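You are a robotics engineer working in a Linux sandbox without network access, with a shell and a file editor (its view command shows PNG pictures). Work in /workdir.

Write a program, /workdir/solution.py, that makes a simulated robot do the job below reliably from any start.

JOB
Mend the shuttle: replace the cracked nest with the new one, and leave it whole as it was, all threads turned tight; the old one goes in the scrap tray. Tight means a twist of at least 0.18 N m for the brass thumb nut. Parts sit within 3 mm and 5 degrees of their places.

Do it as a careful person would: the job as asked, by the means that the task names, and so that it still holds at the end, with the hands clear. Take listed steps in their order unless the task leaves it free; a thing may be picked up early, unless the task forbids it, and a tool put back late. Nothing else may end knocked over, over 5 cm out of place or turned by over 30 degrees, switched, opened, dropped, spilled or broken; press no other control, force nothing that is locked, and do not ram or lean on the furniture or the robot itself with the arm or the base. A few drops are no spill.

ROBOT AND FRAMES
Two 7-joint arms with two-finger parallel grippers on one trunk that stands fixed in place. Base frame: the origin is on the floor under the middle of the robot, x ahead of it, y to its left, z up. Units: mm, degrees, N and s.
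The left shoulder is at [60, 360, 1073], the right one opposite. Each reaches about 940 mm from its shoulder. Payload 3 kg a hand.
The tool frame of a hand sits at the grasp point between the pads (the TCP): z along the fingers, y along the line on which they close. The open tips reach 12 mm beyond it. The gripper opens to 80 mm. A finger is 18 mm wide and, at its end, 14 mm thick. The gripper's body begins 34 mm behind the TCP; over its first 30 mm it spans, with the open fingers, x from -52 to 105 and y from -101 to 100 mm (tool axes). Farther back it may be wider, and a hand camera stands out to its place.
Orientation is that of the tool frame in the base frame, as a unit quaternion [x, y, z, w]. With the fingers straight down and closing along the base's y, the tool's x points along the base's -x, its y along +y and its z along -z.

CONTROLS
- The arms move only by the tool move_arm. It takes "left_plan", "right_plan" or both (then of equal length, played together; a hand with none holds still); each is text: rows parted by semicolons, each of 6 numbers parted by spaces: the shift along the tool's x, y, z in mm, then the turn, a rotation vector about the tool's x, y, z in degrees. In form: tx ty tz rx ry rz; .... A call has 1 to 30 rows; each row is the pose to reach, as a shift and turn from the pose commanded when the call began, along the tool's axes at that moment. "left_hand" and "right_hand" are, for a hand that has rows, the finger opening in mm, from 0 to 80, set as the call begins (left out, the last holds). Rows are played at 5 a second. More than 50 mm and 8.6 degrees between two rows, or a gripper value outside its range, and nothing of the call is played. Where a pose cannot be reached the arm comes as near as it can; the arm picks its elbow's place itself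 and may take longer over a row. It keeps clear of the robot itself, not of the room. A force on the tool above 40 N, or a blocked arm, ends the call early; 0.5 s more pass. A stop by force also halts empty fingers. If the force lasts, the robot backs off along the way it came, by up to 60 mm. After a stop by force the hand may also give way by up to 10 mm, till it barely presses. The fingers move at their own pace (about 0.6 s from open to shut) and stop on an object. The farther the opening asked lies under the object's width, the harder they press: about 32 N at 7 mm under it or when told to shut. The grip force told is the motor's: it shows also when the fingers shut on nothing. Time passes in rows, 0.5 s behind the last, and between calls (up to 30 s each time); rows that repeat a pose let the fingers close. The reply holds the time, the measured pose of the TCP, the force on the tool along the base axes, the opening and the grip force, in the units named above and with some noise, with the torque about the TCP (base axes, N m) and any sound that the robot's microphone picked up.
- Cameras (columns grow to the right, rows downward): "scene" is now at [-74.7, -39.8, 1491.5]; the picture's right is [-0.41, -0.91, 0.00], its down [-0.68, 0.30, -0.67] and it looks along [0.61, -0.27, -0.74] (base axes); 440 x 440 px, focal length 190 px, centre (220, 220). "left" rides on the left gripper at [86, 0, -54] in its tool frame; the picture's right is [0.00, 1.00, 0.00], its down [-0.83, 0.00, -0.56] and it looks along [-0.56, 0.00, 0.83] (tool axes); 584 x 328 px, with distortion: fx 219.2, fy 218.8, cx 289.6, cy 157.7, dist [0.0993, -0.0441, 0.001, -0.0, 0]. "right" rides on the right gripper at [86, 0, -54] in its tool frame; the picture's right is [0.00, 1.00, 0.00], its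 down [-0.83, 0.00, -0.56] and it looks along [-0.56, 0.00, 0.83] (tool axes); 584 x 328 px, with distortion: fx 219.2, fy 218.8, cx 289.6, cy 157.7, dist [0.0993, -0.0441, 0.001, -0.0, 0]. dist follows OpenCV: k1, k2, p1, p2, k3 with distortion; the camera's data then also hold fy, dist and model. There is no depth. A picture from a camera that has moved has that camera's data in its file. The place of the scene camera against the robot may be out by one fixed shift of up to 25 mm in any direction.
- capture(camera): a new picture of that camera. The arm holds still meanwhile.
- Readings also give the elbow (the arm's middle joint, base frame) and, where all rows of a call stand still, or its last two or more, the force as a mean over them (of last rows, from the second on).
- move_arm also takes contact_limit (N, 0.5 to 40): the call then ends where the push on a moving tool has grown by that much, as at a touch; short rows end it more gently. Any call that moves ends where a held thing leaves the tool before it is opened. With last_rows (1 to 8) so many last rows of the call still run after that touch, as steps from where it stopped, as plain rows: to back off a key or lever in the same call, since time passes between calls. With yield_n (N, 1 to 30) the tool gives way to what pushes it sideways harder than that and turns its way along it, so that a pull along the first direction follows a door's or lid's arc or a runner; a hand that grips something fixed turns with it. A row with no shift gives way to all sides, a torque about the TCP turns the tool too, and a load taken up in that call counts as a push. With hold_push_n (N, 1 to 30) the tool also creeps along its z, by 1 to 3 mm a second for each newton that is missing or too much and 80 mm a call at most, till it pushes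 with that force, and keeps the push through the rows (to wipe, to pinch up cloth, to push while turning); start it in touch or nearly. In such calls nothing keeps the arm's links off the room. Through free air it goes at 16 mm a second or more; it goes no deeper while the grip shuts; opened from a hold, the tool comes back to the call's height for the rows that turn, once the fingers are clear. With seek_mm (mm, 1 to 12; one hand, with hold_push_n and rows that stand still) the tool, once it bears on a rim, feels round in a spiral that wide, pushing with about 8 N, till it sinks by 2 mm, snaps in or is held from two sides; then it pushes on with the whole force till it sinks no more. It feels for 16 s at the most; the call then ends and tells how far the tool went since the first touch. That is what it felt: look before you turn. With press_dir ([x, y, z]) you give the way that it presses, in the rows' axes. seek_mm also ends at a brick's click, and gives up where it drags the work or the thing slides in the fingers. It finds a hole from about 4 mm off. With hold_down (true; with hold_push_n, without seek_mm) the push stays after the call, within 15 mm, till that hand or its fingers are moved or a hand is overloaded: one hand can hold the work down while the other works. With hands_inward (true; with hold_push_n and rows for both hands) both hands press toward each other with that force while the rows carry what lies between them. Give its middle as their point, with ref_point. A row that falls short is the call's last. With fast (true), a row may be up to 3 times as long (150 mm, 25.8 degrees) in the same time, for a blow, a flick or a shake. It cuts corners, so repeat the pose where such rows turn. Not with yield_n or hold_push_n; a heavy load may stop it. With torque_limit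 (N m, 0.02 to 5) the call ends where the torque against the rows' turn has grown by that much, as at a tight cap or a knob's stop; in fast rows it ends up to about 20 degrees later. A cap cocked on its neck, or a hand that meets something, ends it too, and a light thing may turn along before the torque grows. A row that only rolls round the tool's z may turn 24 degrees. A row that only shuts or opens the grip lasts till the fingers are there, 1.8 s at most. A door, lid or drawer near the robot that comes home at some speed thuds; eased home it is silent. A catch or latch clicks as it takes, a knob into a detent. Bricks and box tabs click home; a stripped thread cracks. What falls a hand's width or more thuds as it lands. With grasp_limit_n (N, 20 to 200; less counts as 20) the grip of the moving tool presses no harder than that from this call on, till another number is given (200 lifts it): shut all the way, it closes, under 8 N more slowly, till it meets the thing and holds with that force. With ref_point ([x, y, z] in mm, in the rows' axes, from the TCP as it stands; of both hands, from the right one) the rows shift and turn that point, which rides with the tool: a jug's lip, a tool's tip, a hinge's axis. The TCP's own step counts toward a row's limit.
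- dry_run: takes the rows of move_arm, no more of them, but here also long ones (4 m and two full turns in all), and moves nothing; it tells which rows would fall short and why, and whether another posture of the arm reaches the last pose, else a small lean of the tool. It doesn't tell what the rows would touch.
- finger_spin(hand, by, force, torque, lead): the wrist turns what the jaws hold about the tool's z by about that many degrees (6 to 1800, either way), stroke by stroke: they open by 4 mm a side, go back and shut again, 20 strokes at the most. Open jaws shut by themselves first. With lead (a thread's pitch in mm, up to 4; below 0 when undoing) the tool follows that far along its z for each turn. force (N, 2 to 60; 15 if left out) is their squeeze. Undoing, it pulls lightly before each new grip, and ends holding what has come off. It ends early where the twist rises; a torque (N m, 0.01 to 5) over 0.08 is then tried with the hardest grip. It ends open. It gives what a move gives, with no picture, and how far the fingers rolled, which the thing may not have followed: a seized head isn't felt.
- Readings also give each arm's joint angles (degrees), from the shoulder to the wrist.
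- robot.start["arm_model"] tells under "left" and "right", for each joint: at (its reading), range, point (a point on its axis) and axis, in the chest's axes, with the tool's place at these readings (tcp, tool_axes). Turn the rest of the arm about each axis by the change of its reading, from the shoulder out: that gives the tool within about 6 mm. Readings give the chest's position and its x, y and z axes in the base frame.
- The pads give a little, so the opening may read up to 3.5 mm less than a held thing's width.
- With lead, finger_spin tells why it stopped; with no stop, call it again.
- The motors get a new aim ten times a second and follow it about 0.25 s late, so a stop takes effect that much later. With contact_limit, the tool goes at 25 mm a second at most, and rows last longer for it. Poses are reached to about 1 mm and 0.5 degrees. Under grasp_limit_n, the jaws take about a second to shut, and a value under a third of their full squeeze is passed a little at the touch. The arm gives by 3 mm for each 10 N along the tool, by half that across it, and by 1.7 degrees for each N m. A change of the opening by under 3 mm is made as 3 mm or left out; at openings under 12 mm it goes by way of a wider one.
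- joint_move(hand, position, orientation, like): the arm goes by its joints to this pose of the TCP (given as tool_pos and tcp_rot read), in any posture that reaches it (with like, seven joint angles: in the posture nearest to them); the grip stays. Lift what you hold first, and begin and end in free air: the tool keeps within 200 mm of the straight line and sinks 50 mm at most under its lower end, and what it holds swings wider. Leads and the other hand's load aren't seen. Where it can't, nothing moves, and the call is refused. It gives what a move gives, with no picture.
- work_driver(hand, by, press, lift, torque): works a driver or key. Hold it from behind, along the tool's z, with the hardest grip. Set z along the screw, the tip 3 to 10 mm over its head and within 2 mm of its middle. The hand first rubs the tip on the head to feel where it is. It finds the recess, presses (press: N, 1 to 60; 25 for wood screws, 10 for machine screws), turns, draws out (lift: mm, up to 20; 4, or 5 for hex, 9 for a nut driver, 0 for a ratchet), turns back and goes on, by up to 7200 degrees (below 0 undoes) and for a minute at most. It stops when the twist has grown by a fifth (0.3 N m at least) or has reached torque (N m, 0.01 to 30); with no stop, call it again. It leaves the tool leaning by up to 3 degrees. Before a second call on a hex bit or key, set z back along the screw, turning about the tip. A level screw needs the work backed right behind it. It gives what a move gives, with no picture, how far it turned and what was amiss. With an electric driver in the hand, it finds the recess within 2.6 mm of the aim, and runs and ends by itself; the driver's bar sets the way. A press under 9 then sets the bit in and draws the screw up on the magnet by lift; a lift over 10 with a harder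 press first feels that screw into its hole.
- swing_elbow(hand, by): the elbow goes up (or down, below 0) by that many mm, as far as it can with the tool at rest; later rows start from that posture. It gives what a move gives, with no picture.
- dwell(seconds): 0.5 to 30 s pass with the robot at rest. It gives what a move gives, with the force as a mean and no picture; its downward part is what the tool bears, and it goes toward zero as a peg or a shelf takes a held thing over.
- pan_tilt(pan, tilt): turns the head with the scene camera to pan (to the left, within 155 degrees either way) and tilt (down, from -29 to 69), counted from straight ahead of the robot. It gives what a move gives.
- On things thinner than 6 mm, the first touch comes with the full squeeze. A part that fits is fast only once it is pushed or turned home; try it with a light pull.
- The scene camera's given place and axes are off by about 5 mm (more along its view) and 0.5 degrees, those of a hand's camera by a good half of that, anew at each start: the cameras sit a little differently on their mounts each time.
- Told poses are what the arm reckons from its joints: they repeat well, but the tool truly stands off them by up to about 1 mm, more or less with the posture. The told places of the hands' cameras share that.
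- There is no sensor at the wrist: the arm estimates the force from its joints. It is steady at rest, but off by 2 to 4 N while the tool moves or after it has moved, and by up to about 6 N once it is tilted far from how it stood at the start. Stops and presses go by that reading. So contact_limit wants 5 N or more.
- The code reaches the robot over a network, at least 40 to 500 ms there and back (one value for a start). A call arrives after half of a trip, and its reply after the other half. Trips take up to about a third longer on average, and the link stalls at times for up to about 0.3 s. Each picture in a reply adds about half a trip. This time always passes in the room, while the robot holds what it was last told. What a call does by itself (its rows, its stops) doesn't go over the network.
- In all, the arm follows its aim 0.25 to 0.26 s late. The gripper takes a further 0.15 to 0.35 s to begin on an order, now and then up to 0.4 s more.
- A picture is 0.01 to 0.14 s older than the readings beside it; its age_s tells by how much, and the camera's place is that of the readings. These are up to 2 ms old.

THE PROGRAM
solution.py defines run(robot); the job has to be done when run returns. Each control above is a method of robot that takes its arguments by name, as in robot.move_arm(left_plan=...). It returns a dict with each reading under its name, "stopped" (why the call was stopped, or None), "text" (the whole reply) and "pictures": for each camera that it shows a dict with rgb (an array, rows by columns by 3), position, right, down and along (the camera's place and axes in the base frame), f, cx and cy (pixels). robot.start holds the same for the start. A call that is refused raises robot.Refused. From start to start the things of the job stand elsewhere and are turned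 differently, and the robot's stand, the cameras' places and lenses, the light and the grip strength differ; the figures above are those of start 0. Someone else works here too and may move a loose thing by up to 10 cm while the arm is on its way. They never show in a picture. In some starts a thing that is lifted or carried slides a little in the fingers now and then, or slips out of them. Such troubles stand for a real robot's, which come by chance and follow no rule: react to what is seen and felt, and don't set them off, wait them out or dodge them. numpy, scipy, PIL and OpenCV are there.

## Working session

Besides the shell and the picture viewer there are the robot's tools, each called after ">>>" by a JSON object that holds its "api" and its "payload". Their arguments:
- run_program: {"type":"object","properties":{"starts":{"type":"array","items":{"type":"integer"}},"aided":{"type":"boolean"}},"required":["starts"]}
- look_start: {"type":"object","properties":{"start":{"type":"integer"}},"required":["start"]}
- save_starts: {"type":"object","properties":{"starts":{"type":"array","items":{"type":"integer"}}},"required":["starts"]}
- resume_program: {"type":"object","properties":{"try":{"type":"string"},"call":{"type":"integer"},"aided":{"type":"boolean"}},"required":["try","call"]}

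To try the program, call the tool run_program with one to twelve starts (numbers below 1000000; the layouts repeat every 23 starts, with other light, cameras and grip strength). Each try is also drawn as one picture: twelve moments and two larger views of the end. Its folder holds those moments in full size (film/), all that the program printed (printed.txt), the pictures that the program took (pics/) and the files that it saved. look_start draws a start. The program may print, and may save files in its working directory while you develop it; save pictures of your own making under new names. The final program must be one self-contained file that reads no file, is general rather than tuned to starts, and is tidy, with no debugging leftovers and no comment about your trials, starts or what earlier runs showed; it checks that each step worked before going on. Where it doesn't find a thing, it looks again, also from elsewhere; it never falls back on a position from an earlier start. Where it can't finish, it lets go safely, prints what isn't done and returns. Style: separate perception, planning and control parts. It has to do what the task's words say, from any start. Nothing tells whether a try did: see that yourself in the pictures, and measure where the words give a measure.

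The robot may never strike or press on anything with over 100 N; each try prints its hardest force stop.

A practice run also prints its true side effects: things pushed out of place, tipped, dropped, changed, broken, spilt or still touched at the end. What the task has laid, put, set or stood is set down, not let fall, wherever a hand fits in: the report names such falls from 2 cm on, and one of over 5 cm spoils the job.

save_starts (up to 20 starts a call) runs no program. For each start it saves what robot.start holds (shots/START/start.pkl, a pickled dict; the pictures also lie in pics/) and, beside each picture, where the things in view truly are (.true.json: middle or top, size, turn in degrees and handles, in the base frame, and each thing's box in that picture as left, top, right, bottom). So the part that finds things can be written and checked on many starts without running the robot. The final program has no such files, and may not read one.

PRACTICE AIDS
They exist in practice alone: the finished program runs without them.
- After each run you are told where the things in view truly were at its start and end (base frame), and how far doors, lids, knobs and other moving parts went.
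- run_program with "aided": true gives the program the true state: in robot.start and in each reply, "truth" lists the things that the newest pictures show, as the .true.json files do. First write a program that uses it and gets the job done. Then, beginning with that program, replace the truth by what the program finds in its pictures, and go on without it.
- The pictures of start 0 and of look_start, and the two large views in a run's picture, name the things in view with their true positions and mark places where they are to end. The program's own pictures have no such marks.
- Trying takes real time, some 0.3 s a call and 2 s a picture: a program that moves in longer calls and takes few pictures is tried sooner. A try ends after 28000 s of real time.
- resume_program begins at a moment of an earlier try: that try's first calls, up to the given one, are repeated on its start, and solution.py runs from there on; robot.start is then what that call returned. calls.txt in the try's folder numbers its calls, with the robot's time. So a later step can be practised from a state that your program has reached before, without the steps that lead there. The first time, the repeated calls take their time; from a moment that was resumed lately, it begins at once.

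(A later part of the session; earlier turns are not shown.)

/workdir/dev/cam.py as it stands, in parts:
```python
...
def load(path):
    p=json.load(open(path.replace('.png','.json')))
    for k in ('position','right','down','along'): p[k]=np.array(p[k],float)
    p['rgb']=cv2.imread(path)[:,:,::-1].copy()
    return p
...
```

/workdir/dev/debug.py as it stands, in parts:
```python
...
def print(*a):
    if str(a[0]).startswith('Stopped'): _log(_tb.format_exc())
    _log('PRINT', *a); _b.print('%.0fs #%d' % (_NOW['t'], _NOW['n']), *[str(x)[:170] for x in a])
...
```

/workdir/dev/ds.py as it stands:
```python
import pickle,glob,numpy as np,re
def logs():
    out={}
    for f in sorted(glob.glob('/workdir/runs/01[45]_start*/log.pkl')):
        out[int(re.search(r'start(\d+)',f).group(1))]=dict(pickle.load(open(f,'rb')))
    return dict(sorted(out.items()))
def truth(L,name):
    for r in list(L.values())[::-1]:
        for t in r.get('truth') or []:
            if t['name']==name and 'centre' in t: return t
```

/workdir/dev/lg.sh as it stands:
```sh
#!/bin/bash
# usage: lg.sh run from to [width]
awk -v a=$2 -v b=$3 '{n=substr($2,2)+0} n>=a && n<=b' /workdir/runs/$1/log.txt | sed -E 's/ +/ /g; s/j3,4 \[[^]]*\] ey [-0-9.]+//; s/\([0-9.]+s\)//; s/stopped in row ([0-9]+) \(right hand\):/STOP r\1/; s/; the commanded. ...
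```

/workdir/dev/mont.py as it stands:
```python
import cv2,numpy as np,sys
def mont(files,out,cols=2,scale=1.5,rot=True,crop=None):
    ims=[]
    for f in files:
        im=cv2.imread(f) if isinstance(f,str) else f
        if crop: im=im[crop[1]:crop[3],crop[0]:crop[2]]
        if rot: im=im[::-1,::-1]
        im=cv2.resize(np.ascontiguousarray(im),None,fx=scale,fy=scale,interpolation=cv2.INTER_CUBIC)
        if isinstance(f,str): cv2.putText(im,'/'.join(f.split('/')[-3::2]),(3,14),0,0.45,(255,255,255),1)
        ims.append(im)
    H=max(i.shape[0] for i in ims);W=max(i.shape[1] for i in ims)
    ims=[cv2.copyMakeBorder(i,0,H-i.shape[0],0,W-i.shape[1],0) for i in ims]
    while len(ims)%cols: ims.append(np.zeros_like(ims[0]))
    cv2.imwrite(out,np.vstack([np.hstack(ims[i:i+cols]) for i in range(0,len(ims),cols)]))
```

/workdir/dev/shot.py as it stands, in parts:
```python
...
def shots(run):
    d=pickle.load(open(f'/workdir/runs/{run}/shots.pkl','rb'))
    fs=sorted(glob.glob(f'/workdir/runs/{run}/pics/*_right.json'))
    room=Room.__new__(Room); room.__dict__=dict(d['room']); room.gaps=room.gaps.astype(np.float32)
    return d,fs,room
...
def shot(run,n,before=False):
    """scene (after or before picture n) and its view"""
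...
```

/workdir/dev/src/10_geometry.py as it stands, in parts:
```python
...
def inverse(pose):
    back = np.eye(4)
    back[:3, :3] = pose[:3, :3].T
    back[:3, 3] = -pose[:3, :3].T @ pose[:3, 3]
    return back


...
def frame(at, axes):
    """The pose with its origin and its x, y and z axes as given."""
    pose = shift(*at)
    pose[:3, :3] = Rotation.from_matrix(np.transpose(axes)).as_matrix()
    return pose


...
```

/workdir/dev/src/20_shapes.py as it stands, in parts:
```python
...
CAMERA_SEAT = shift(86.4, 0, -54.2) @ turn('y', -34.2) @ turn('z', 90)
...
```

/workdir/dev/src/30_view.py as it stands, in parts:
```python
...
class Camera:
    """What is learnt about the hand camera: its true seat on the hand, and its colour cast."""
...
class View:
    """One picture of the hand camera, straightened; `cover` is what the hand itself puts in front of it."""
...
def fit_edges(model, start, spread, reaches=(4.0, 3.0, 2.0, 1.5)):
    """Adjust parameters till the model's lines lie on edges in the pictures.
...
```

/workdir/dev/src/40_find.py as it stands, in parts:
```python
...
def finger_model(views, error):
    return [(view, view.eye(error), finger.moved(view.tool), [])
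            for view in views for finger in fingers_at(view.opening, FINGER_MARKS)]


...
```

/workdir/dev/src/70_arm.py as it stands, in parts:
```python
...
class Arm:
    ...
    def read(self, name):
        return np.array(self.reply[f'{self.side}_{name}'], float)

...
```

```bash
cd /workdir; dev/lg.sh 036_start127 8 40 230; grep -n "#21 \|#32 \|#117 " runs/036_start127/log.txt | cut -c1-700
```

```text
 10.0 #8 m3 -> [ 767.4 -247.5 853.6] [-0. -0.2 -0.1] w 80.0 g 0.1 F [-0.2, -1.9, 0.6] Tz -0.02  
 12.4 #10 m8 -> [ 747.3 -238.3 871.9] [60.1 0.2 0. ] w 80.0 g 0.0 F [0.5, -0.3, -1.0] Tz 0.0  
 12.4 #11 . anywhere orange 0.92 [840.1 -50. 722.8] h169.0 t0.0 
 12.4 #11 . anywhere green 0.95 [ 681.6 -406.5 734.6] h154.1 t0.0 
 12.4 #11 . set_up green 0.94, orange 0.96, green 0.94, orange 0.92, green 0.92, orange 0.92 ERR old nest [-2.9 -2.5 2.8] ERR first nut [-2.9 -2.5 2.8] ERR second nut [-2.9 -2.5 2.8]  ERR new nest [-2.7 -2.9 2.6] [ 767.1 -247.5 72
 12.4 #11 UNSCREW first nut
 18.0 #12 joint -> [ 747.3 -238.5 872. ] [59.9 0.1 -0.1] w 80.0 g 0.0 F [1.2, -0.7, -1.0] Tz -0.02  
 22.6 #13 m20 hand=44.0 -> [ 766.3 -282.9 816.8] [-92.7 0. -0.2] w 43.9 g 0.1 F [1.9, 0.7, 1.7] Tz 0.1  
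 23.6 #14 m2 -> [ 767.5 -285.7 813.8] [-99.8 -0.1 -0.1] w 43.9 g 0.0 F [1.4, -0.3, 0.9] Tz 0.01  
 23.6 #15 . observe shuttle 0.37 [ 767.9 -247.9 723.4] h90.0 t0.0, green 0.86 ERR old nest [-2.9 -2.5 2.8] ERR first nut [-2.9 -2.5 2.8] ERR second nut [-2.9 -2.5 2.8]  ERR new nest [-2.5 2.9 2.6] 
 23.6 #15 . gauge first nut 3.7 
 24.8 #16 m1 -> [ 766.7 -285.8 818.3] [-99.7 0. -0.2] w 43.9 g 0.1 F [1.0, -2.2, -0.4] Tz 0.02  
 25.6 #17 m1 -> [ 766.8 -284.5 817.8] [-100.1 -0.1 -0.1] w 43.9 g 0.0 F [-0.6, -2.7, -0.3] Tz 0.12  
 26.4 #18 m1 -> [ 766.5 -286.1 818. ] [-100.1 -0.1 -0.1] w 43.9 g 0.0 F [0.2, -1.6, 0.2] Tz 0.2  
 27.3 #19 m1 -> [ 767.5 -285.1 817.2] [-100.1 -0. 0.3] w 43.9 g 0.2 F [-0.4, 0.0, 1.3] Tz 0.01  
 29.5 #20 m1 contact_limit=8 -> [ 767.2 -285.5 777.7] [-100.2 0. 0.4] w 43.9 g 0.1 F [1.9, -0.4, 0.8] Tz 0.21  
 30.7 #21 m2 hand=0.0 -> [ 769.9 -285.9 778.5] [-99.9 0. -0.2] w 26.6 g 42.9 F [-1.1, -0.3, -0.3] Tz 0.06  stops so far: 1, the hardest at 40 N | STOP r2 the force on the tool passed its limit at 40 N (the readings are from after 
 30.7 #21 PRINT Trouble: STOP r2 the force on the tool passed its limit at 40 N (the readings are from after the stop)
 30.7 #21 BACK_OFF
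 31.5 #22 m1 hand=38.6 -> [ 769.9 -285.9 778.5] [-99.9 0. -0.2] w 38.5 g 0.1 F [-0.5, -0.3, -0.6] Tz 0.09  stops so far: 1, the hardest at 40 N
 33.0 #23 m1 contact_limit=15 -> [ 770.1 -285.6 802.9] [-99.9 0. -0.2] w 38.5 g 0.0 F [2.1, -0.4, -0.9] Tz 0.08  stops so far: 1, the hardest at 40 N
 33.0 #23 UNSCREW first nut
 34.7 #24 m2 hand=44.0 -> [ 767.1 -285.7 817.7] [-99.9 0. -0.2] w 44.5 g 0.0 F [0.5, -1.0, -0.2] Tz 0.01  stops so far: 1, the hardest at 40 N
 34.7 #25 . observe shuttle 0.46 [ 767.9 -247.3 723.3] h90.1 t0.0, green 0.85 ERR old nest [-2.1 -2.3 3.3] ERR first nut [-2. -2.3 7. ] ERR second nut [-2.1 -2.3 3.3]  ERR new nest [-2.2 3. 2.6] 
 34.7 #25 . gauge first nut 3.6 
 35.8 #26 m1 -> [ 767.2 -285.7 818.6] [-99.9 0. -0.2] w 44.5 g 0.0 F [-0.2, -0.3, -1.0] Tz -0.02  stops so far: 1, the hardest at 40 N
 36.5 #27 m1 -> [ 768.1 -285.9 818.5] [-99.9 0. -0.2] w 44.5 g 0.0 F [-0.3, 0.5, -1.3] Tz 0.02  stops so far: 1, the hardest at 40 N
 37.4 #28 m1 -> [ 768.3 -284.8 818.6] [-99.9 0. -0.2] w 44.5 g 0.0 F [0.8, -0.2, 0.3] Tz 0.09  stops so far: 1, the hardest at 40 N
 38.1 #29 m1 -> [ 768.3 -284.9 818.6] [-99.9 0. -0.2] w 44.5 g 0.1 F [0.8, -0.2, 0.3] Tz 0.1  stops so far: 1, the hardest at 40 N
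 40.4 #30 m1 contact_limit=8 -> [ 767.6 -285.2 777.6] [-100.3 -0. 0.2] w 44.5 g 0.0 F [0.6, -0.8, 1.7] Tz 0.11  stops so far: 1, the hardest at 40 N
 41.4 #31 m2 hand=0.0 -> [ 769.9 -286. 778.5] [-100.3 0.1 0.1] w 26.4 g 42.6 F [6.3, -0.5, -0.2] Tz 0.03  stops so far: 1, the hardest at 40 N
 44.0 #32 m10 -> [ 769.1 -280.2 779.9] [120. -0.2 0.3] w 26.4 g 42.7 F [8.6, 8.6, 1.2] Tz 0.04  stops so far: 1, the hardest at 40 N
 44.0 #32 PRINT Trouble: the arm fell short of its aim
 44.0 #32 BACK_OFF
 45.4 #33 m1 hand=38.4 -> [ 769.1 -280.1 779.8] [120. -0. 0.3] w 38.4 g 0.0 F [2.5, -1.1, 1.2] Tz -0.06  stops so far: 1, the hardest at 40 N
 46.9 #34 m1 contact_limit=15 -> [ 767.7 -285.2 801.4] [120. 0.1 -0.1] w 38.4 g 0.1 F [-0.5, -0.4, -0.7] Tz 0.13  stops so far: 1, the hardest at 40 N
 46.9 #34 UNSCREW first nut
 51.8 #35 m20 hand=44.0 -> [ 767.8 -285.2 813.8] [-37.4 0.1 -0.2] w 44.4 g 0.1 F [1.3, 0.8, -0.8] Tz 0.12  stops so far: 1, the hardest at 40 N
 54.2 #36 m9 -> [ 768.2 -285. 818.7] [-100. -0. 0.2] w 44.4 g 0.1 F [0.7, -0.7, 0.5] Tz 0.06  stops so far: 1, the hardest at 40 N
 54.2 #37 . observe shuttle 0.44 [ 768. -247.4 723.5] h90.0 t0.0, green 0.89 ERR old nest [-2.1 -2.3 3.3] ERR first nut [-2. -2.3 6. ] ERR second nut [-2.1 -2.3 3.3]  ERR new nest [-2.3 3.2 2.6] 
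 54.2 #37 . gauge first nut 4.0 
 55.3 #38 m1 -> [ 768.2 -285.2 818.8] [-99.8 -0. 0.2] w 44.4 g 0.0 F [0.8, -0.6, 0.6] Tz 0.06  stops so far: 1, the hardest at 40 N
 57.5 #39 m1 contact_limit=8 -> [ 768. -285.7 778.6] [-99.8 -0. 0.2] w 44.4 g 0.1 F [0.2, -1.7, 1.4] Tz 0.07  stops so far: 1, the hardest at 40 N
 59.1 #40 m2 hand=0.0 -> [ 770.1 -285.3 779.1] [-100. 0. -0.3] w 26.6 g 43.1 F [5.8, -1.8, 0.8] Tz 0.02  stops so far: 1, the hardest at 40 N
22:  30.7 #21    move_ plan=2 hand=0.0 -> [ 769.9 -285.9  778.5] [-99.9   0.   -0.2] w 26.6 g 42.9 F [-1.1, -0.3, -0.3] Tz 0.06 j3,4 [-20.2, 83.5] ey -273.0 stops so far: 1, the hardest at 40 N | stopped in row 2 (right hand): the force on the tool passed its limit at 40 N (the readings are from after the stop); the
23:  30.7 #21 PRINT Trouble: stopped in row 2 (right hand): the force on the tool passed its limit at 40 N (the readings are from after the stop); the commanded pose is now the measured one
24:  30.7 #21 BACK_OFF
37:  44.0 #32    move_ plan=10 -> [ 769.1 -280.2  779.9] [120.   -0.2   0.3] w 26.4 g 42.7 F [8.6, 8.6, 1.2] Tz 0.04 j3,4 [20.3, 83.8] ey -384.0 stops so far: 1, the hardest at 40 N
38:  44.0 #32 PRINT Trouble: the arm fell short of its aim
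39:  44.0 #32 BACK_OFF
170: 249.3 #117    move_ plan=10 -> [ 769.1 -204.4  780.4] [120.4   0.1   0.6] w 26.4 g 42.7 F [5.7, 7.0, -0.2] Tz 0.05 j3,4 [14.5, 80.3] ey -333.8 stops so far: 1, the hardest at 40 N
171: 249.3 #117 PRINT Trouble: the arm fell short of its aim
172: 249.3 #117 BACK_OFF
```

```bash
cd /workdir && cat dev/src/30_view.py; sed -n 1,90p dev/src/40_find.py; cat dev/load.py | head -50
```

```text
# =============================================================================
# Perception: pictures and model fitting
# =============================================================================

class Camera:
    """What is learnt about the hand camera: its true seat on the hand, and its colour cast."""

    def __init__(self):
        self.error = np.zeros(6)
        self.cast = None

    def seat(self, error=None):
        return CAMERA_SEAT @ nudge(self.error if error is None else error)


class View:
    """One picture of the hand camera, straightened; `cover` is what the hand itself puts in front of it."""

    def __init__(self, picture, tool, opening, camera):
        self.tool, self.opening, self.camera = tool, opening, camera
        self.focal = np.array([picture['f'], picture.get('fy', picture['f'])], float)
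        self.centre = np.array([picture['cx'], picture['cy']], float)
        lens = np.array([[self.focal[0], 0, self.centre[0]], [0, self.focal[1], self.centre[1]], [0, 0, 1]])
        rgb = np.asarray(picture['rgb'], np.float32)
        self.height, self.width = rgb.shape[:2]
        u, v = cv2.initUndistortRectifyMap(lens, np.asarray(picture.get('dist', np.zeros(5)), float),
                                           None, lens, (self.width, self.height), cv2.CV_32FC1)
        self.rgb = cv2.remap(rgb, u, v, cv2.INTER_CUBIC, borderMode=cv2.BORDER_REPLICATE).clip(0, 255)
        self.framed = (u > 1) & (u < self.width - 2) & (v > 1) & (v < self.height - 2)
        self.smooth = cv2.GaussianBlur(self.rgb, (0, 0), 0.6)
        self.colours = self._sort_colours()
        self.cover = [finger.moved(tool) for finger in fingers_at(opening)]

    def _sort_colours(self):
        """Masks of the colours that matter, by hue, with the blue mat as the reference for white."""
        level = np.log(self.smooth + 4)
        chroma = np.dstack([level[..., 0] - level[..., 1], level[..., 1] - level[..., 2]])
        if self.camera.cast is None:
            blue = (chroma[..., 0] < -0.12) & (chroma.sum(2) < -0.25) & (chroma[..., 1] < 0.05)
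            blue &= self.smooth[..., 1] > 40
            if blue.mean() > 0.04:
                self.camera.cast = np.median(chroma[blue], axis=0) - MAT_CHROMA
        if self.camera.cast is not None:
            chroma = chroma - self.camera.cast
        hue = np.degrees(np.arctan2(chroma[..., 1], chroma[..., 0])) % 360
        strength = np.hypot(chroma[..., 0], chroma[..., 1])
        masks = {name: (hue > low) & (hue < high) & (strength > least) & self.framed
                 for name, (low, high, least) in HUES.items()}
        blues = self.smooth[..., 2]
        masks['mat'] = masks['blue'] & (blues > 0.62 * np.median(blues[masks['blue']] if masks['blue'].any() else 0))
        masks['glare'] = (self.smooth > 0.9 * self.smooth.max((0, 1)))[..., :2].all(2)
        return masks

    def eye(self, error=None):
        """The camera's pose in the base frame."""
        return self.tool @ self.camera.seat(error)

    def project(self, points, eye=None):
        local = carry(inverse(self.eye() if eye is None else eye), points)
        return local[..., :2] / np.maximum(local[..., 2:], 1.0) * self.focal + self.centre

    def rays(self, pixels):
        """The directions, in the base frame, in which pixels look."""
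        local = np.c_[(np.reshape(pixels, (-1, 2)) - self.centre) / self.focal, np.ones(np.size(pixels) // 2)]
        return local @ self.eye()[:3, :3].T

    def onto_level(self, pixels, z):
        """Where the rays through pixels meet a level plane; those that do not are left out."""
        origin, rays = self.eye()[:3, 3], self.rays(pixels)
        rays = rays[rays[:, 2] < -0.1]
        return origin + rays * (z - origin[2]) / rays[:, 2:]

    def look_up(self, mask, pixels):
        """A mask's values at the pixels; False outside the picture."""
        u, v = np.round(pixels.clip(-1, 9999)).astype(int).T
        inside = (u >= 0) & (u < self.width) & (v >= 0) & (v < self.height)
        return inside & mask[v.clip(0, self.height - 1), u.clip(0, self.width - 1)]

    def showing(self, points, hiders):
        """The pixels of those of the points that are in sight."""
        eye, pixels = self.eye()[:3, 3], self.project(points)
        seen = self.look_up(self.framed, pixels)
        for hider in self.cover + hiders:
            seen &= ~hider.hides(eye, points)
        return pixels[seen]

    def patch(self, things):
        """The window of the picture in which the things lie, and the mask of them in it."""
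        eye, hulls = self.eye(), []
        for thing in things:
            for solid in thing.shape.solids:
                corners = carry(thing.pose, solid.corners)
                if ((corners - eye[:3, 3]) @ eye[:3, 2]).min() > 5:
                    pixels = np.round(self.project(corners, eye).clip(-4000, 4000) * 8).astype(np.int32)
                    hulls.append(cv2.convexHull(pixels)[:, 0])
        every = np.vstack(hulls or [np.zeros((1, 2), np.int32)]) // 8
        size = np.array([self.width, self.height], np.int32)
        low = every.min(0).clip(0, size - 1)
        high = (every.max(0) + 2).clip(low + 1, size)
        mask = np.zeros((high - low)[::-1], np.uint8)
        for hull in hulls:
            cv2.fillConvexPoly(mask, (hull - 8 * low).astype(np.int32), 1, cv2.LINE_8, 3)
        return np.s_[low[1]:high[1], low[0]:high[0]], mask

    def outline(self, things, grow=0):
        """The mask of the pixels that the things cover."""
        whole = np.zeros((self.height, self.width), np.uint8)
        window, mask = self.patch(things)
        whole[window] = mask
        return cv2.dilate(whole, np.ones((2 * grow + 1,) * 2, np.uint8)) > 0

    def trace(self, thing, eye, hiders, reach):
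        """Search across the thing's visible lines for edges in the picture.

        Gives the numbers of the model points, the normals of their lines (shorter where
        they are very near), the pixels of the edges and how clear each edge is (0 to 1).
        """
        points = carry(thing.pose, thing.shape.points)
        pixels = self.project(points, eye)
        along = self.project(points + thing.shape.tangents @ thing.pose[:3, :3].T * 0.1, eye) - pixels
        seen = self.look_up(self.framed, pixels) & ~thing.grazed(eye[:3, 3], points)
        for hider in [thing, *hiders]:
            seen &= ~hider.hides(eye[:3, 3], points)
        index = np.flatnonzero(seen)
        if not len(index):
            return index, np.zeros((0, 2)), np.zeros((0, 2)), np.zeros(0)
        pixels, along = pixels[index], along[index]
        along /= np.linalg.norm(along, axis=1, keepdims=True) + 1e-9
        normals = along[:, ::-1] * [-1, 1]

        steps = np.arange(-np.ceil(2 * reach) - 2, np.ceil(2 * reach) + 3) / 2
        profile = 0
        for side in (-1, 0, 1):
            grid = (pixels + side * along)[:, None] + steps[:, None] * normals[:, None]
            profile = profile + cv2.remap(self.smooth, grid.astype(np.float32), None, cv2.INTER_LINEAR) / 3
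        rise = np.linalg.norm(profile[:, 2:] - profile[:, :-2], axis=2)
        middle, steps = rise[:, 1:-1], steps[2:-2]
        peaks = (middle >= rise[:, :-2]) & (middle > rise[:, 2:])
        best = (np.sqrt(middle) * peaks * np.exp(-(steps / reach) ** 2)).argmax(1)
        rows = np.arange(len(index))
        before, peak, after = (rise[rows, best + k] for k in range(3))
        offset = steps[best] + 0.25 * (after - before) / np.maximum(2 * peak - before - after, 1e-6)
        contrast = peak / (np.linalg.norm(profile[rows, best + 2], axis=1) + 40)
        clear = np.clip((contrast - 0.015) / 0.05, 0, 1) * peaks[rows, best]
        edges = pixels + np.clip(offset, -reach - 1, reach + 1)[:, None] * normals
        return index, normals * np.minimum(carry(inverse(eye), points[index])[:, 2:] / 80, 1), edges, clear


def fit_edges(model, start, spread, reaches=(4.0, 3.0, 2.0, 1.5)):
    """Adjust parameters till the model's lines lie on edges in the pictures.

    model(parameters) lists (view, camera pose, thing, things that may hide it);
    spread tells how far each parameter may be from its start. Gives the
    parameters and the share of the visible model points that found their edge.
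    """
    start, spread = np.asarray(start, float), np.asarray(spread, float)
    now, share = start.copy(), 0.0
    for reach in reaches:
        traces = [view.trace(thing, eye, hiders, reach) for view, eye, thing, hiders in model(now)]
        clear = np.concatenate([trace[3] for trace in traces])
        if len(clear) < 8:
            return start, 0.0

        def misses(parameters):
            return np.concatenate([
                ((view.project(carry(thing.pose, thing.shape.points[index]), eye) - edges) * normals).sum(1)
                for (view, eye, thing, _), (index, normals, edges, _) in zip(model(parameters), traces)])

        miss = misses(now)
        slopes = np.array([(misses(now + 0.01 * step) - miss) / 0.01 for step in np.diag(spread)]).T
        for scale in (0.6 * reach, 0.4 * reach, 0.3 * reach):
            weighted = slopes.T * clear / (1 + (miss / scale) ** 2)
            step = -np.linalg.solve(weighted @ slopes + np.eye(len(now)), weighted @ miss + (now - start) / spread)
            now, miss = now + step * spread, miss + slopes @ step
        share = float(np.mean(np.sqrt(clear) * np.exp(-(miss / 1.0) ** 2)))
    return now, share


def blobs(mask, least, most=8):
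    """The middles of the largest patches of a mask."""
    closed = cv2.morphologyEx(mask.astype(np.uint8), cv2.MORPH_CLOSE, np.ones((3, 3), np.uint8))
    _, _, stats, middles = cv2.connectedComponentsWithStats(closed)
    areas = stats[1:, cv2.CC_STAT_AREA]
    return [middles[1 + i] for i in np.argsort(-areas)[:most] if areas[i] >= least]


# =============================================================================
# Perception: finding the shuttle and the loose parts
# =============================================================================

def finger_model(views, error):
    return [(view, view.eye(error), finger.moved(view.tool), [])
            for view in views for finger in fingers_at(view.opening, FINGER_MARKS)]


def seat_camera(views, camera):
    """Find where the camera truly sits on the hand, from the open fingers in its pictures."""
    def error(p):
        return np.r_[p[:3], 0, 0, p[3]]

    fits = [fit_edges(lambda p: finger_model(views, error(p)), [x, y, z, 0], [3, 3, 4, 0.3], (5, 3, 2))
            for x in (-2.5, 0, 2.5) for y in (-2.5, 0, 2.5) for z in (-5, -1, 3)]
    camera.error = error(max(fits, key=lambda fit: fit[1])[0])


def shuttle_model(views, pose, seated, error=None, hiders=()):
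    """The shuttle and the parts seated on it (things in its frame), for fit_edges."""
    parts = [Thing(SHUTTLE, pose)] + [part.moved(pose) for part in seated]
    return [(view, view.eye(error), part, [*view.cover, *hiders, *(other for other in parts if other is not part)])
            for view in views for part in parts]


def slid(pose, change):
    """A pose shifted along the base's axes and turned about its own vertical."""
    return shift(*change[:3]) @ pose @ turn('z', change[3])


def fit_shuttle(views, pose, seated, hiders=(), spread=(1.0, 1.0, 0.7, 0.3), reaches=(3.0, 2.0, 1.5)):
    change, share = fit_edges(lambda p: shuttle_model(views, slid(pose, p), seated, None, hiders),
                              np.zeros(4), spread, reaches)
    return slid(pose, change), share


def fit_shuttle_and_camera(views, pose, seated, camera):
    """Refine the shuttle's pose and the camera's seat together."""
    fit, share = fit_edges(
        lambda p: shuttle_model(views, slid(pose, p[6:]), seated, p[:6]) + finger_model(views, p[:6]),
        np.r_[camera.error, np.zeros(4)], [2, 2, 2, 0.3, 0.3, 0.3, 4, 4, 4, 2], (4.0, 3.0, 2.0, 1.5, 1.5))
    camera.error = fit[:6]
    return slid(pose, fit[6:]), share


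def brass_points(views):
    """Places where brass-coloured patches of two views meet."""
    points = []
    for one, other in itertools.combinations(views, 2):
        a, b = one.eye()[:3, 3], other.eye()[:3, 3]
        for u, v in itertools.product(*(view.rays(blobs(view.colours['brass'], 25, 14)) for view in (one, other))):
            s, t = np.linalg.lstsq(np.c_[u, -v], b - a, rcond=None)[0]
            if 80 < min(s, t) and max(s, t) < 900 and np.linalg.norm(a + s * u - b - t * v) < 7:
                points.append((a + s * u + b + t * v) / 2)
    return points


def find_shuttle(views, seated):
    """The shuttle's pose, from two level brass nuts on an olive nest; None if the views do not show it."""
    def olive(pose):
        top = carry(pose @ NEST_SEAT, list(itertools.product((-20, -8, 8, 20), (-14, 14), [NEST_DROP])))
        return sum(view.look_up(view.colours['olive'], view.project(top)).sum() for view in views)

    guesses = [shift(*(a + b) / 2) @ turn('z', heading(b - a)) @ shift(z=-NUT_SEATS[0][2, 3] - 2)
               for a, b in itertools.combinations(brass_points(views), 2)
               if abs(np.linalg.norm(b - a) - np.ptp(STUDS)) < 8 and abs(a[2] - b[2]) < 10]
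    fits = [fit_shuttle(views, guess @ turn('z', end), seated, (), (5, 5, 8, 4), (5.0, 4.0, 3.0, 2.0, 1.5))
            for guess in sorted(guesses, key=olive, reverse=True)[:3] for end in (0, 180)]
    pose, share = max(fits, key=lambda fit: fit[1], default=(None, 0))
    return pose if share > 0.45 else None


Sighting = collections.namedtuple('Sighting', 'thing grade')
SURE, LIKELY, POSSIBLE = 0.8, 0.66, 0.45


def best_of(sightings):
    return max(sightings, key=lambda sighting: sighting.grade, default=Sighting(None, 0.0))


class Search:
    """Looks for a part in some views, by its colour and its edges, among other things that are known."""

    def __init__(self, kind, views, others, room):
        self.kind, self.views, self.others, self.room = kind, views, others, room
        alike = [other for other in others if kind.shape is NUT and other.shape is NUT]
        self.votes = []
import sys,glob,pickle,time
sys.path.insert(0,'/workdir/dev')
for _f in sorted(glob.glob('/workdir/dev/src/*.py')): exec(compile(open(_f).read(),_f,'exec'))
from ds import logs,truth
from mont import mont
np.set_printoptions(precision=2,suppress=True,linewidth=220)
def told(p):
    T=np.eye(4); R=np.c_[p['right'],p['down'],p['along']]; U,_,V=np.linalg.svd(R); T[:3,:3]=U@V; T[:3,3]=p['position']; return T
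OPENS={'nut90':44,'nut0':44,'new':64,'shut':0}
def views(L,cam,tags):
    return [View(L[t]['pictures']['right'],told(L[t]['pictures']['right'])@inverse(CAMERA_SEAT),OPENS.get(t,80),cam) for t in tags]
def draw(v,things,center=None,half=(130,90),S=3,reach=1.5):
    im=cv2.resize((255*(v.rgb[:,:,::-1]/255)**.8).astype(np.uint8),None,fx=S,fy=S,interpolation=cv2.INTER_CUBIC)
    for th in things:
        idx,n,e,c=v.trace(th,v.eye(),[o for o in things if o is not th]+v.cover,reach); px=v.project(carry(th.pose,th.shape.points[idx]))
        for p,q,w in zip(px,e,c):
            cv2.circle(im,tuple(np.round((p+.5)*S-.5).astype(int)),1,(255,0,255) if w>.3 and np.linalg.norm(p-q)<.7 else (0,0,255) if w>.3 else (255,255,0),-1)
    if center is not None:
        u,w=(v.project(np.array(center,float))*S).clip(-500,2500).astype(int); im=cv2.copyMakeBorder(im,2000,2000,2000,2000,0)
        im=im[w+2000-half[1]*S:w+2000+half[1]*S,u+2000-half[0]*S:u+2000+half[0]*S]
    return np.ascontiguousarray(im[::-1,::-1])
```

```bash
cd /workdir && sed -n 90,220p dev/src/40_find.py; ls runs/036_start127/pics | head -20; head -14 runs/036_start127/log.txt | cut -c1-400
```

```text
        self.votes = []
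        for view in views:
            blind = ~view.framed | view.outline(view.cover + alike, 1)
            known, mat = view.outline(others, 1), view.colours['mat']
            shine = view.colours['glare'] & ~mat & (kind.colour == 'brass')
            self.votes.append(np.select([blind, view.colours[kind.colour], known, shine, mat],
                                        [0.0, 1.0, -0.1, 0.1, -1.0], -0.3).astype(np.float32))

    def tally(self, pose):
        """How well the part's colour fills its outline at this pose."""
        patches = [view.patch([Thing(self.kind.shape, pose)]) for view in self.views]
        return sum((votes[window] * mask).sum() for votes, (window, mask) in zip(self.votes, patches))

    def visible(self, thing, view):
        """Pixels in which the view should show the part, and how much of it is in sight."""
        pixels = view.showing(carry(thing.pose, thing.shape.core), self.others)
        return pixels, len(pixels) / len(thing.shape.core)

    def climb(self, pose, axes, steps=(8.0, 4.0, 2.0, 1.0)):
        """Shift and turn the part till its colour fills it best; axes are rows of a shift and a turn."""
        best = self.tally(pose)
        for step in steps:
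            for _ in range(8):
                poses = [self.changed(pose, sign * step * axis) for axis in axes for sign in (-1, 1)]
                tallies = [self.tally(other) for other in poses]
                if max(tallies) <= best + 1:
                    break
                pose, best = poses[int(np.argmax(tallies))], max(tallies)
        return pose

    @staticmethod
    def changed(pose, change):
        return shift(*pose[:3, 3]) @ nudge(change) @ shift(*-pose[:3, 3]) @ pose

    def settle(self, pose, axes, spread):
        """Fit the part's edges from this pose, and grade the result from 0 to 1."""
        def placed(p):
            return Thing(self.kind.shape, self.changed(pose, p @ axes))

        fit, share = fit_edges(lambda p: [(view, view.eye(), placed(p), view.cover + self.others)
                                          for view in self.views], np.zeros(len(axes)), spread)
        thing = placed(fit)
        return Sighting(thing, np.sqrt(share * self.colour_grade(thing)))

    def colour_grade(self, thing):
        """High where the views show the part's colour at its place."""
        own = np.concatenate([view.look_up(votes > 0, self.visible(thing, view)[0])
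                              for view, votes in zip(self.views, self.votes)])
        return min(own.mean() / 0.7, 1.0) if len(own) > 0.2 * len(thing.shape.core) else 0.0

    def in_sight(self, thing):
        return max(self.visible(thing, view)[1] for view in self.views)

    def refine(self, pose, free=False):
        """The best sighting near a pose: with the part lying as it does, or free to tilt and rise."""
        axes = np.diag([1.0, 1, 1, 2, 2, 2])
        fitted, spread = (axes, [3, 3, 3, 4, 4, 4]) if free else (axes[[0, 1, 2, 5]], [3, 3, 0.7, 2])
        starts = [pose]
        climbed = self.climb(pose, axes if free else axes[[0, 1, 5]])
        if distance(climbed, pose) < 6 or self.in_sight(Thing(self.kind.shape, climbed)) > 0.6:
            starts.append(climbed)
        thing, grade = best_of(self.settle(start, fitted, spread) for start in starts)
        return Sighting(thing.moved(shift(z=0 if free else pose[2, 3] - thing.at[2])), grade)

    def faced(self, nest):
        """A nest with its pocket on the face that shows a dark one; the outline does not tell top from bottom."""
        def shades(points):
            return np.concatenate([view.smooth.sum(2)[v, u] for view in self.views
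                                   for u, v in [view.showing(points, [nest, *self.others]).round().astype(int).T]])

        for pose, other in itertools.permutations([nest.pose, nest.pose @ turn('x', 180)]):
            inside, outside = shades(carry(pose, IN_POCKET)), shades(carry(pose, ROUND_POCKET))
            if min(len(inside), len(outside)) > 5:
                return Thing(NEST, pose if np.percentile(inside, 25) < 0.6 * np.median(outside) else other)
        return nest

    def footings(self, pixel, height, free):
        """Where a part may stand whose middle, so high above its foot, shows at the pixel."""
        for level in self.room.bench + FLOORS:
            for x, y, _ in self.views[-1].onto_level(pixel, level + height):
                below, above = np.min([other.gap([[x, y, level - 2], [x, y, level + 2]]) for other in self.others], 0)
                if free or (level == self.room.bench or below < 0) and above > 0:
                    yield shift(x, y, level)

    def anywhere(self, free=False, near=None):
        """The best sighting, standing on something level or (free) on or against anything, maybe near a place."""
        shape, guesses = self.kind.shape, []
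        for rest, pixel in itertools.product(self.kind.rests, blobs(self.votes[-1] == 1, 40)):
            places = [place for place in self.footings(pixel, 0.6 * Thing(shape, rest).highest(), free)
                      if self.room.bears(Thing(shape, place @ rest))
                      and (near is None or np.linalg.norm(place[:2, 3] - near[:2]) < 70)]
            poses = [place @ turn('z', yaw) @ rest for place in places for yaw in self.kind.yaws]
            for pose in sorted(poses, key=self.tally)[-self.kind.guesses:]:
                if self.colour_grade(Thing(shape, pose)) > 0.45:
                    guesses.append(pose)
        return self.best_guess(guesses, free)

    def any_way_round(self, thing):
        """The best sighting of a part that is at about this place, however it is turned."""
        spins = Rotation.create_group('I').as_rotvec(degrees=True)
        return self.best_guess([thing.pose @ nudge([0, 0, 0, *spin]) for spin in spins], free=True)

    def best_guess(self, poses, free):
        sightings = []
        for thing, grade in (self.refine(pose, free) for pose in poses):
            thing = self.faced(thing) if thing.shape is NEST else thing
            if self.in_sight(thing) > 0.6:
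                sightings.append(Sighting(thing, grade * (1 if tilt_of(thing.pose) < 20 else 0.96)))
        return best_of(sightings)

    def in_hand(self, pose):
        """The sighting of a held part, which may have slid and turned between the pads."""
        tool = self.views[-1].tool
        x, y, z = tool[:3, :3].T
        axes = np.array([np.r_[x, 0, 0, 0], np.r_[z, 0, 0, 0], np.r_[0, 0, 0, 2 * y],
                         np.r_[y, 0, 0, 0], np.r_[0, 0, 0, 2 * x], np.r_[0, 0, 0, 2 * z]])
        square = shift(*y * ((tool[:3, 3] - pose[:3, 3]) @ y)) @ squared(pose, y)
        slid = [self.changed(square, np.array(change) @ axes[:3])
                for change in itertools.product(range(-9, 10, 3), range(-3, 13, 3), range(-15, 16, 3))]
        starts = [pose, square, self.climb(square, axes[:3], (4.0, 2.0, 1.0)), *sorted(slid, key=self.tally)[-16:]]
        fits = [self.settle(start, axes, [3, 3, 3, 0.3, 0.3, 0.3]) for start in starts]
        return max(fits, key=lambda fit: self.evidence(fit) * (1.1 if fit is fits[0] else 1))

    def evidence(self, sighting):
        """A good fit of many edges counts for more than a better one of a few."""
        edges = sum(len(view.trace(sighting.thing, view.eye(), view.cover, 1)[0]) for view in self.views)
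        return (sighting.grade - POSSIBLE) * edges
000_left.json
000_left.png
000_right.json
000_right.png
000_scene.json
000_scene.png
003_right.json
003_right.png
006_right.json
006_right.png
008_right.json
008_right.png
010_right.json
010_right.png
013_right.json
013_right.png
019_right.json
019_right.png
031_right.json
031_right.png
   1.8 #1    move_ left_plan=6 -> [ 423.7 -405.4 1088.9] [-0.1 -0.2 -0. ] w 80.0 g 0.0 F [0.4, -0.4, 1.0] Tz 0.1 j3,4 [-0.2, 148.3] ey -348.1 
   1.8 #1 SURVEY
   4.0 #2    move_ plan=8 hand=80.0 -> [ 640.  -169.5 1003.7] [-0.1  0.  -0. ] w 80.0 g 0.1 F [0.0, -2.1, 1.3] Tz 0.02 j3,4 [14.7, 109.7] ey -326.9 
   5.8 #4    move_ plan=5 hand=80.0 -> [ 639.7 -370.  1003.3] [-0.  -0.2 -0.2] w 80.0 g 0.0 F [0.9, -0.4, 0.0] Tz 0.06 j3,4 [7.0, 116.9] ey -368.0 
   7.8 #6    move_ plan=4 hand=80.0 -> [ 741.  -269.9  953. ] [-0.3 10.3  0.3] w 80.0 g 0.0 F [-0.2, 0.6, -0.2] Tz -0.03 j3,4 [8.7, 79.6] ey -344.3 
  10.0 #8    move_ plan=3 -> [ 767.4 -247.5  853.6] [-0.  -0.2 -0.1] w 80.0 g 0.1 F [-0.2, -1.9, 0.6] Tz -0.02 j3,4 [7.4, 85.4] ey -333.8 
  12.4 #10    move_ plan=8 -> [ 747.3 -238.3  871.9] [60.1  0.2  0. ] w 80.0 g 0.0 F [0.5, -0.3, -1.0] Tz 0.0 j3,4 [18.5, 90.5] ey -357.9 
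  12.4 #11    . anywhere orange 0.92 [840.1 -50.  722.8] h169.0 t0.0 (0.3s)
  12.4 #11    . anywhere green 0.95 [ 681.6 -406.5  734.6] h154.1 t0.0 (0.7s)
  12.4 #11    . set_up green 0.94, orange 0.96, green 0.94, orange 0.92, green 0.92, orange 0.92 ERR old nest [-2.9 -2.5  2.8] ERR first nut [-2.9 -2.5  2.8] ERR second nut [-2.9 -2.5  2.8] ERR tray [ 2.9 -2.8  2.8] ERR new nest [-2.7 -2.9  2.6] [ 767.1 -247.5  722.8] h90.0 t0.0 {'old nest': '[ 767.1 -247.5  746.8] h90.0 t0.0', 'first nut': '[ 767.1 -285.5  770.8] h90.0 t0.0', 'second nut': '[ 767
  12.4 #11 UNSCREW first nut
  18.0 #12    joint  -> [ 747.3 -238.5  872. ] [59.9  0.1 -0.1] w 80.0 g 0.0 F [1.2, -0.7, -1.0] Tz -0.02 j3,4 [6.5, 90.9] ey -329.1 
  22.6 #13    move_ plan=20 hand=44.0 -> [ 766.3 -282.9  816.8] [-92.7   0.   -0.2] w 43.9 g 0.1 F [1.9, 0.7, 1.7] Tz 0.1 j3,4 [-20.3, 86.0] ey -275.2 
  23.6 #14    move_ plan=2 -> [ 767.5 -285.7  813.8] [-99.8  -0.1  -0.1] w 43.9 g 0.0 F [1.4, -0.3, 0.9] Tz 0.01 j3,4 [-21.5, 85.6] ey -273.1 
```

```bash
cd /workdir && cat > tmp/t52.py <<'E'
exec(open('/workdir/dev/shot.py').read())
def first_views(run,cam):
    fs=sorted(glob.glob(f'/workdir/runs/{run}/pics/*_right.json'))[1:6]
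    vs=[]
    for f in fs:
        j=json.load(open(f)); j['rgb']=cv2.imread(f[:-5]+'.png')[:,:,::-1]
        tool=frame(j['position'],[j[a] for a in ('right','down','along')])@inverse(CAMERA_SEAT)
        vs.append(View(j,tool,80.0,cam))
    return vs
if __name__=='__main__':
  for run in sys.argv[1:]:
    cam=Camera(); vs=first_views(run,cam)
    d=pickle.load(open(f'/workdir/runs/{run}/shots.pkl','rb')); print(run,'used',d['shots'][0]['error'])
    def error(p): return np.r_[p[:3],0,0,p[3]]
    fits=[fit_edges(lambda p: finger_model(vs[:2], error(p)), [x, y, z, 0], [3, 3, 4, 0.3], (5, 3, 2)) for x in (-2.5, 0, 2.5) for y in (-2.5, 0, 2.5) for z in (-5, -1, 3)]
    for p,s in sorted(fits,key=lambda f:-f[1])[:12]: print('  ',p,round(s,3))
E
python tmp/t52.py 036_start127 036_start125 036_start126
```

```text
036_start127 used [-4.77 -3.74  3.51  0.02  0.13 -0.37]
   [-4.47 -3.87  3.37 -0.34] 0.565
   [ 1.12 -3.76  3.23  0.14] 0.559
   [ 1.15 -3.75  3.22  0.17] 0.553
   [-1.62 -0.3   4.39 -0.12] 0.373
   [-1.52 -0.23  4.27 -0.03] 0.369
   [-4.32 -1.88  0.17 -0.2 ] 0.351
   [-3.98 -1.64 -0.16  0.07] 0.35
   [ 0.89 -2.06  0.47 -0.01] 0.317
   [-1.71 -3.4  -4.31 -0.03] 0.299
   [ 1.   -1.4  -0.55  0.05] 0.283
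   [ 3.16  0.11  3.77 -0.16] 0.28
   [ 3.04 -2.18 -5.59 -0.14] 0.263
036_start125 used [ 0.94  2.7  -1.24 -0.27  0.34  0.07]
   [ 1.71  3.18 -1.41  0.18] 0.942
   [ 1.71  3.17 -1.41  0.18] 0.941
   [ 1.71  3.17 -1.41  0.18] 0.941
   [-0.85  1.73 -5.76  0.05] 0.597
   [-0.83  1.73 -5.73  0.05] 0.596
   [-0.85  1.73 -5.75  0.04] 0.595
   [-0.85  1.74 -5.76  0.04] 0.591
   [ 4.25  1.73 -5.62  0.15] 0.59
   [ 3.6   1.36 -5.17 -0.42] 0.559
   [-0.96  4.4   2.77 -0.04] 0.546
   [-3.14  3.12 -1.37  0.18] 0.405
   [ 1.65 -2.87 -5.59  0.02] 0.394
036_start126 used [ 1.11  3.12  4.9   0.07 -0.02  0.12]
   [1.06 2.98 4.88 0.1 ] 0.926
   [-1.56  1.59  0.81 -0.05] 0.653
   [-1.57  1.59  0.8  -0.05] 0.653
   [-1.54  1.59  0.83 -0.04] 0.646
   [-1.55  1.6   0.8  -0.05] 0.641
   [3.61 1.6  0.92 0.1 ] 0.638
   [3.66 1.63 0.88 0.13] 0.632
   [2.51 2.22 2.66 0.11] 0.606
   [1.21 1.97 4.17 1.03] 0.588
   [ 0.84  0.4   3.06 -2.11] 0.503
   [ 1.21  0.39 -3.99  0.13] 0.498
   [ 1.16  0.4  -3.97  0.1 ] 0.488
```

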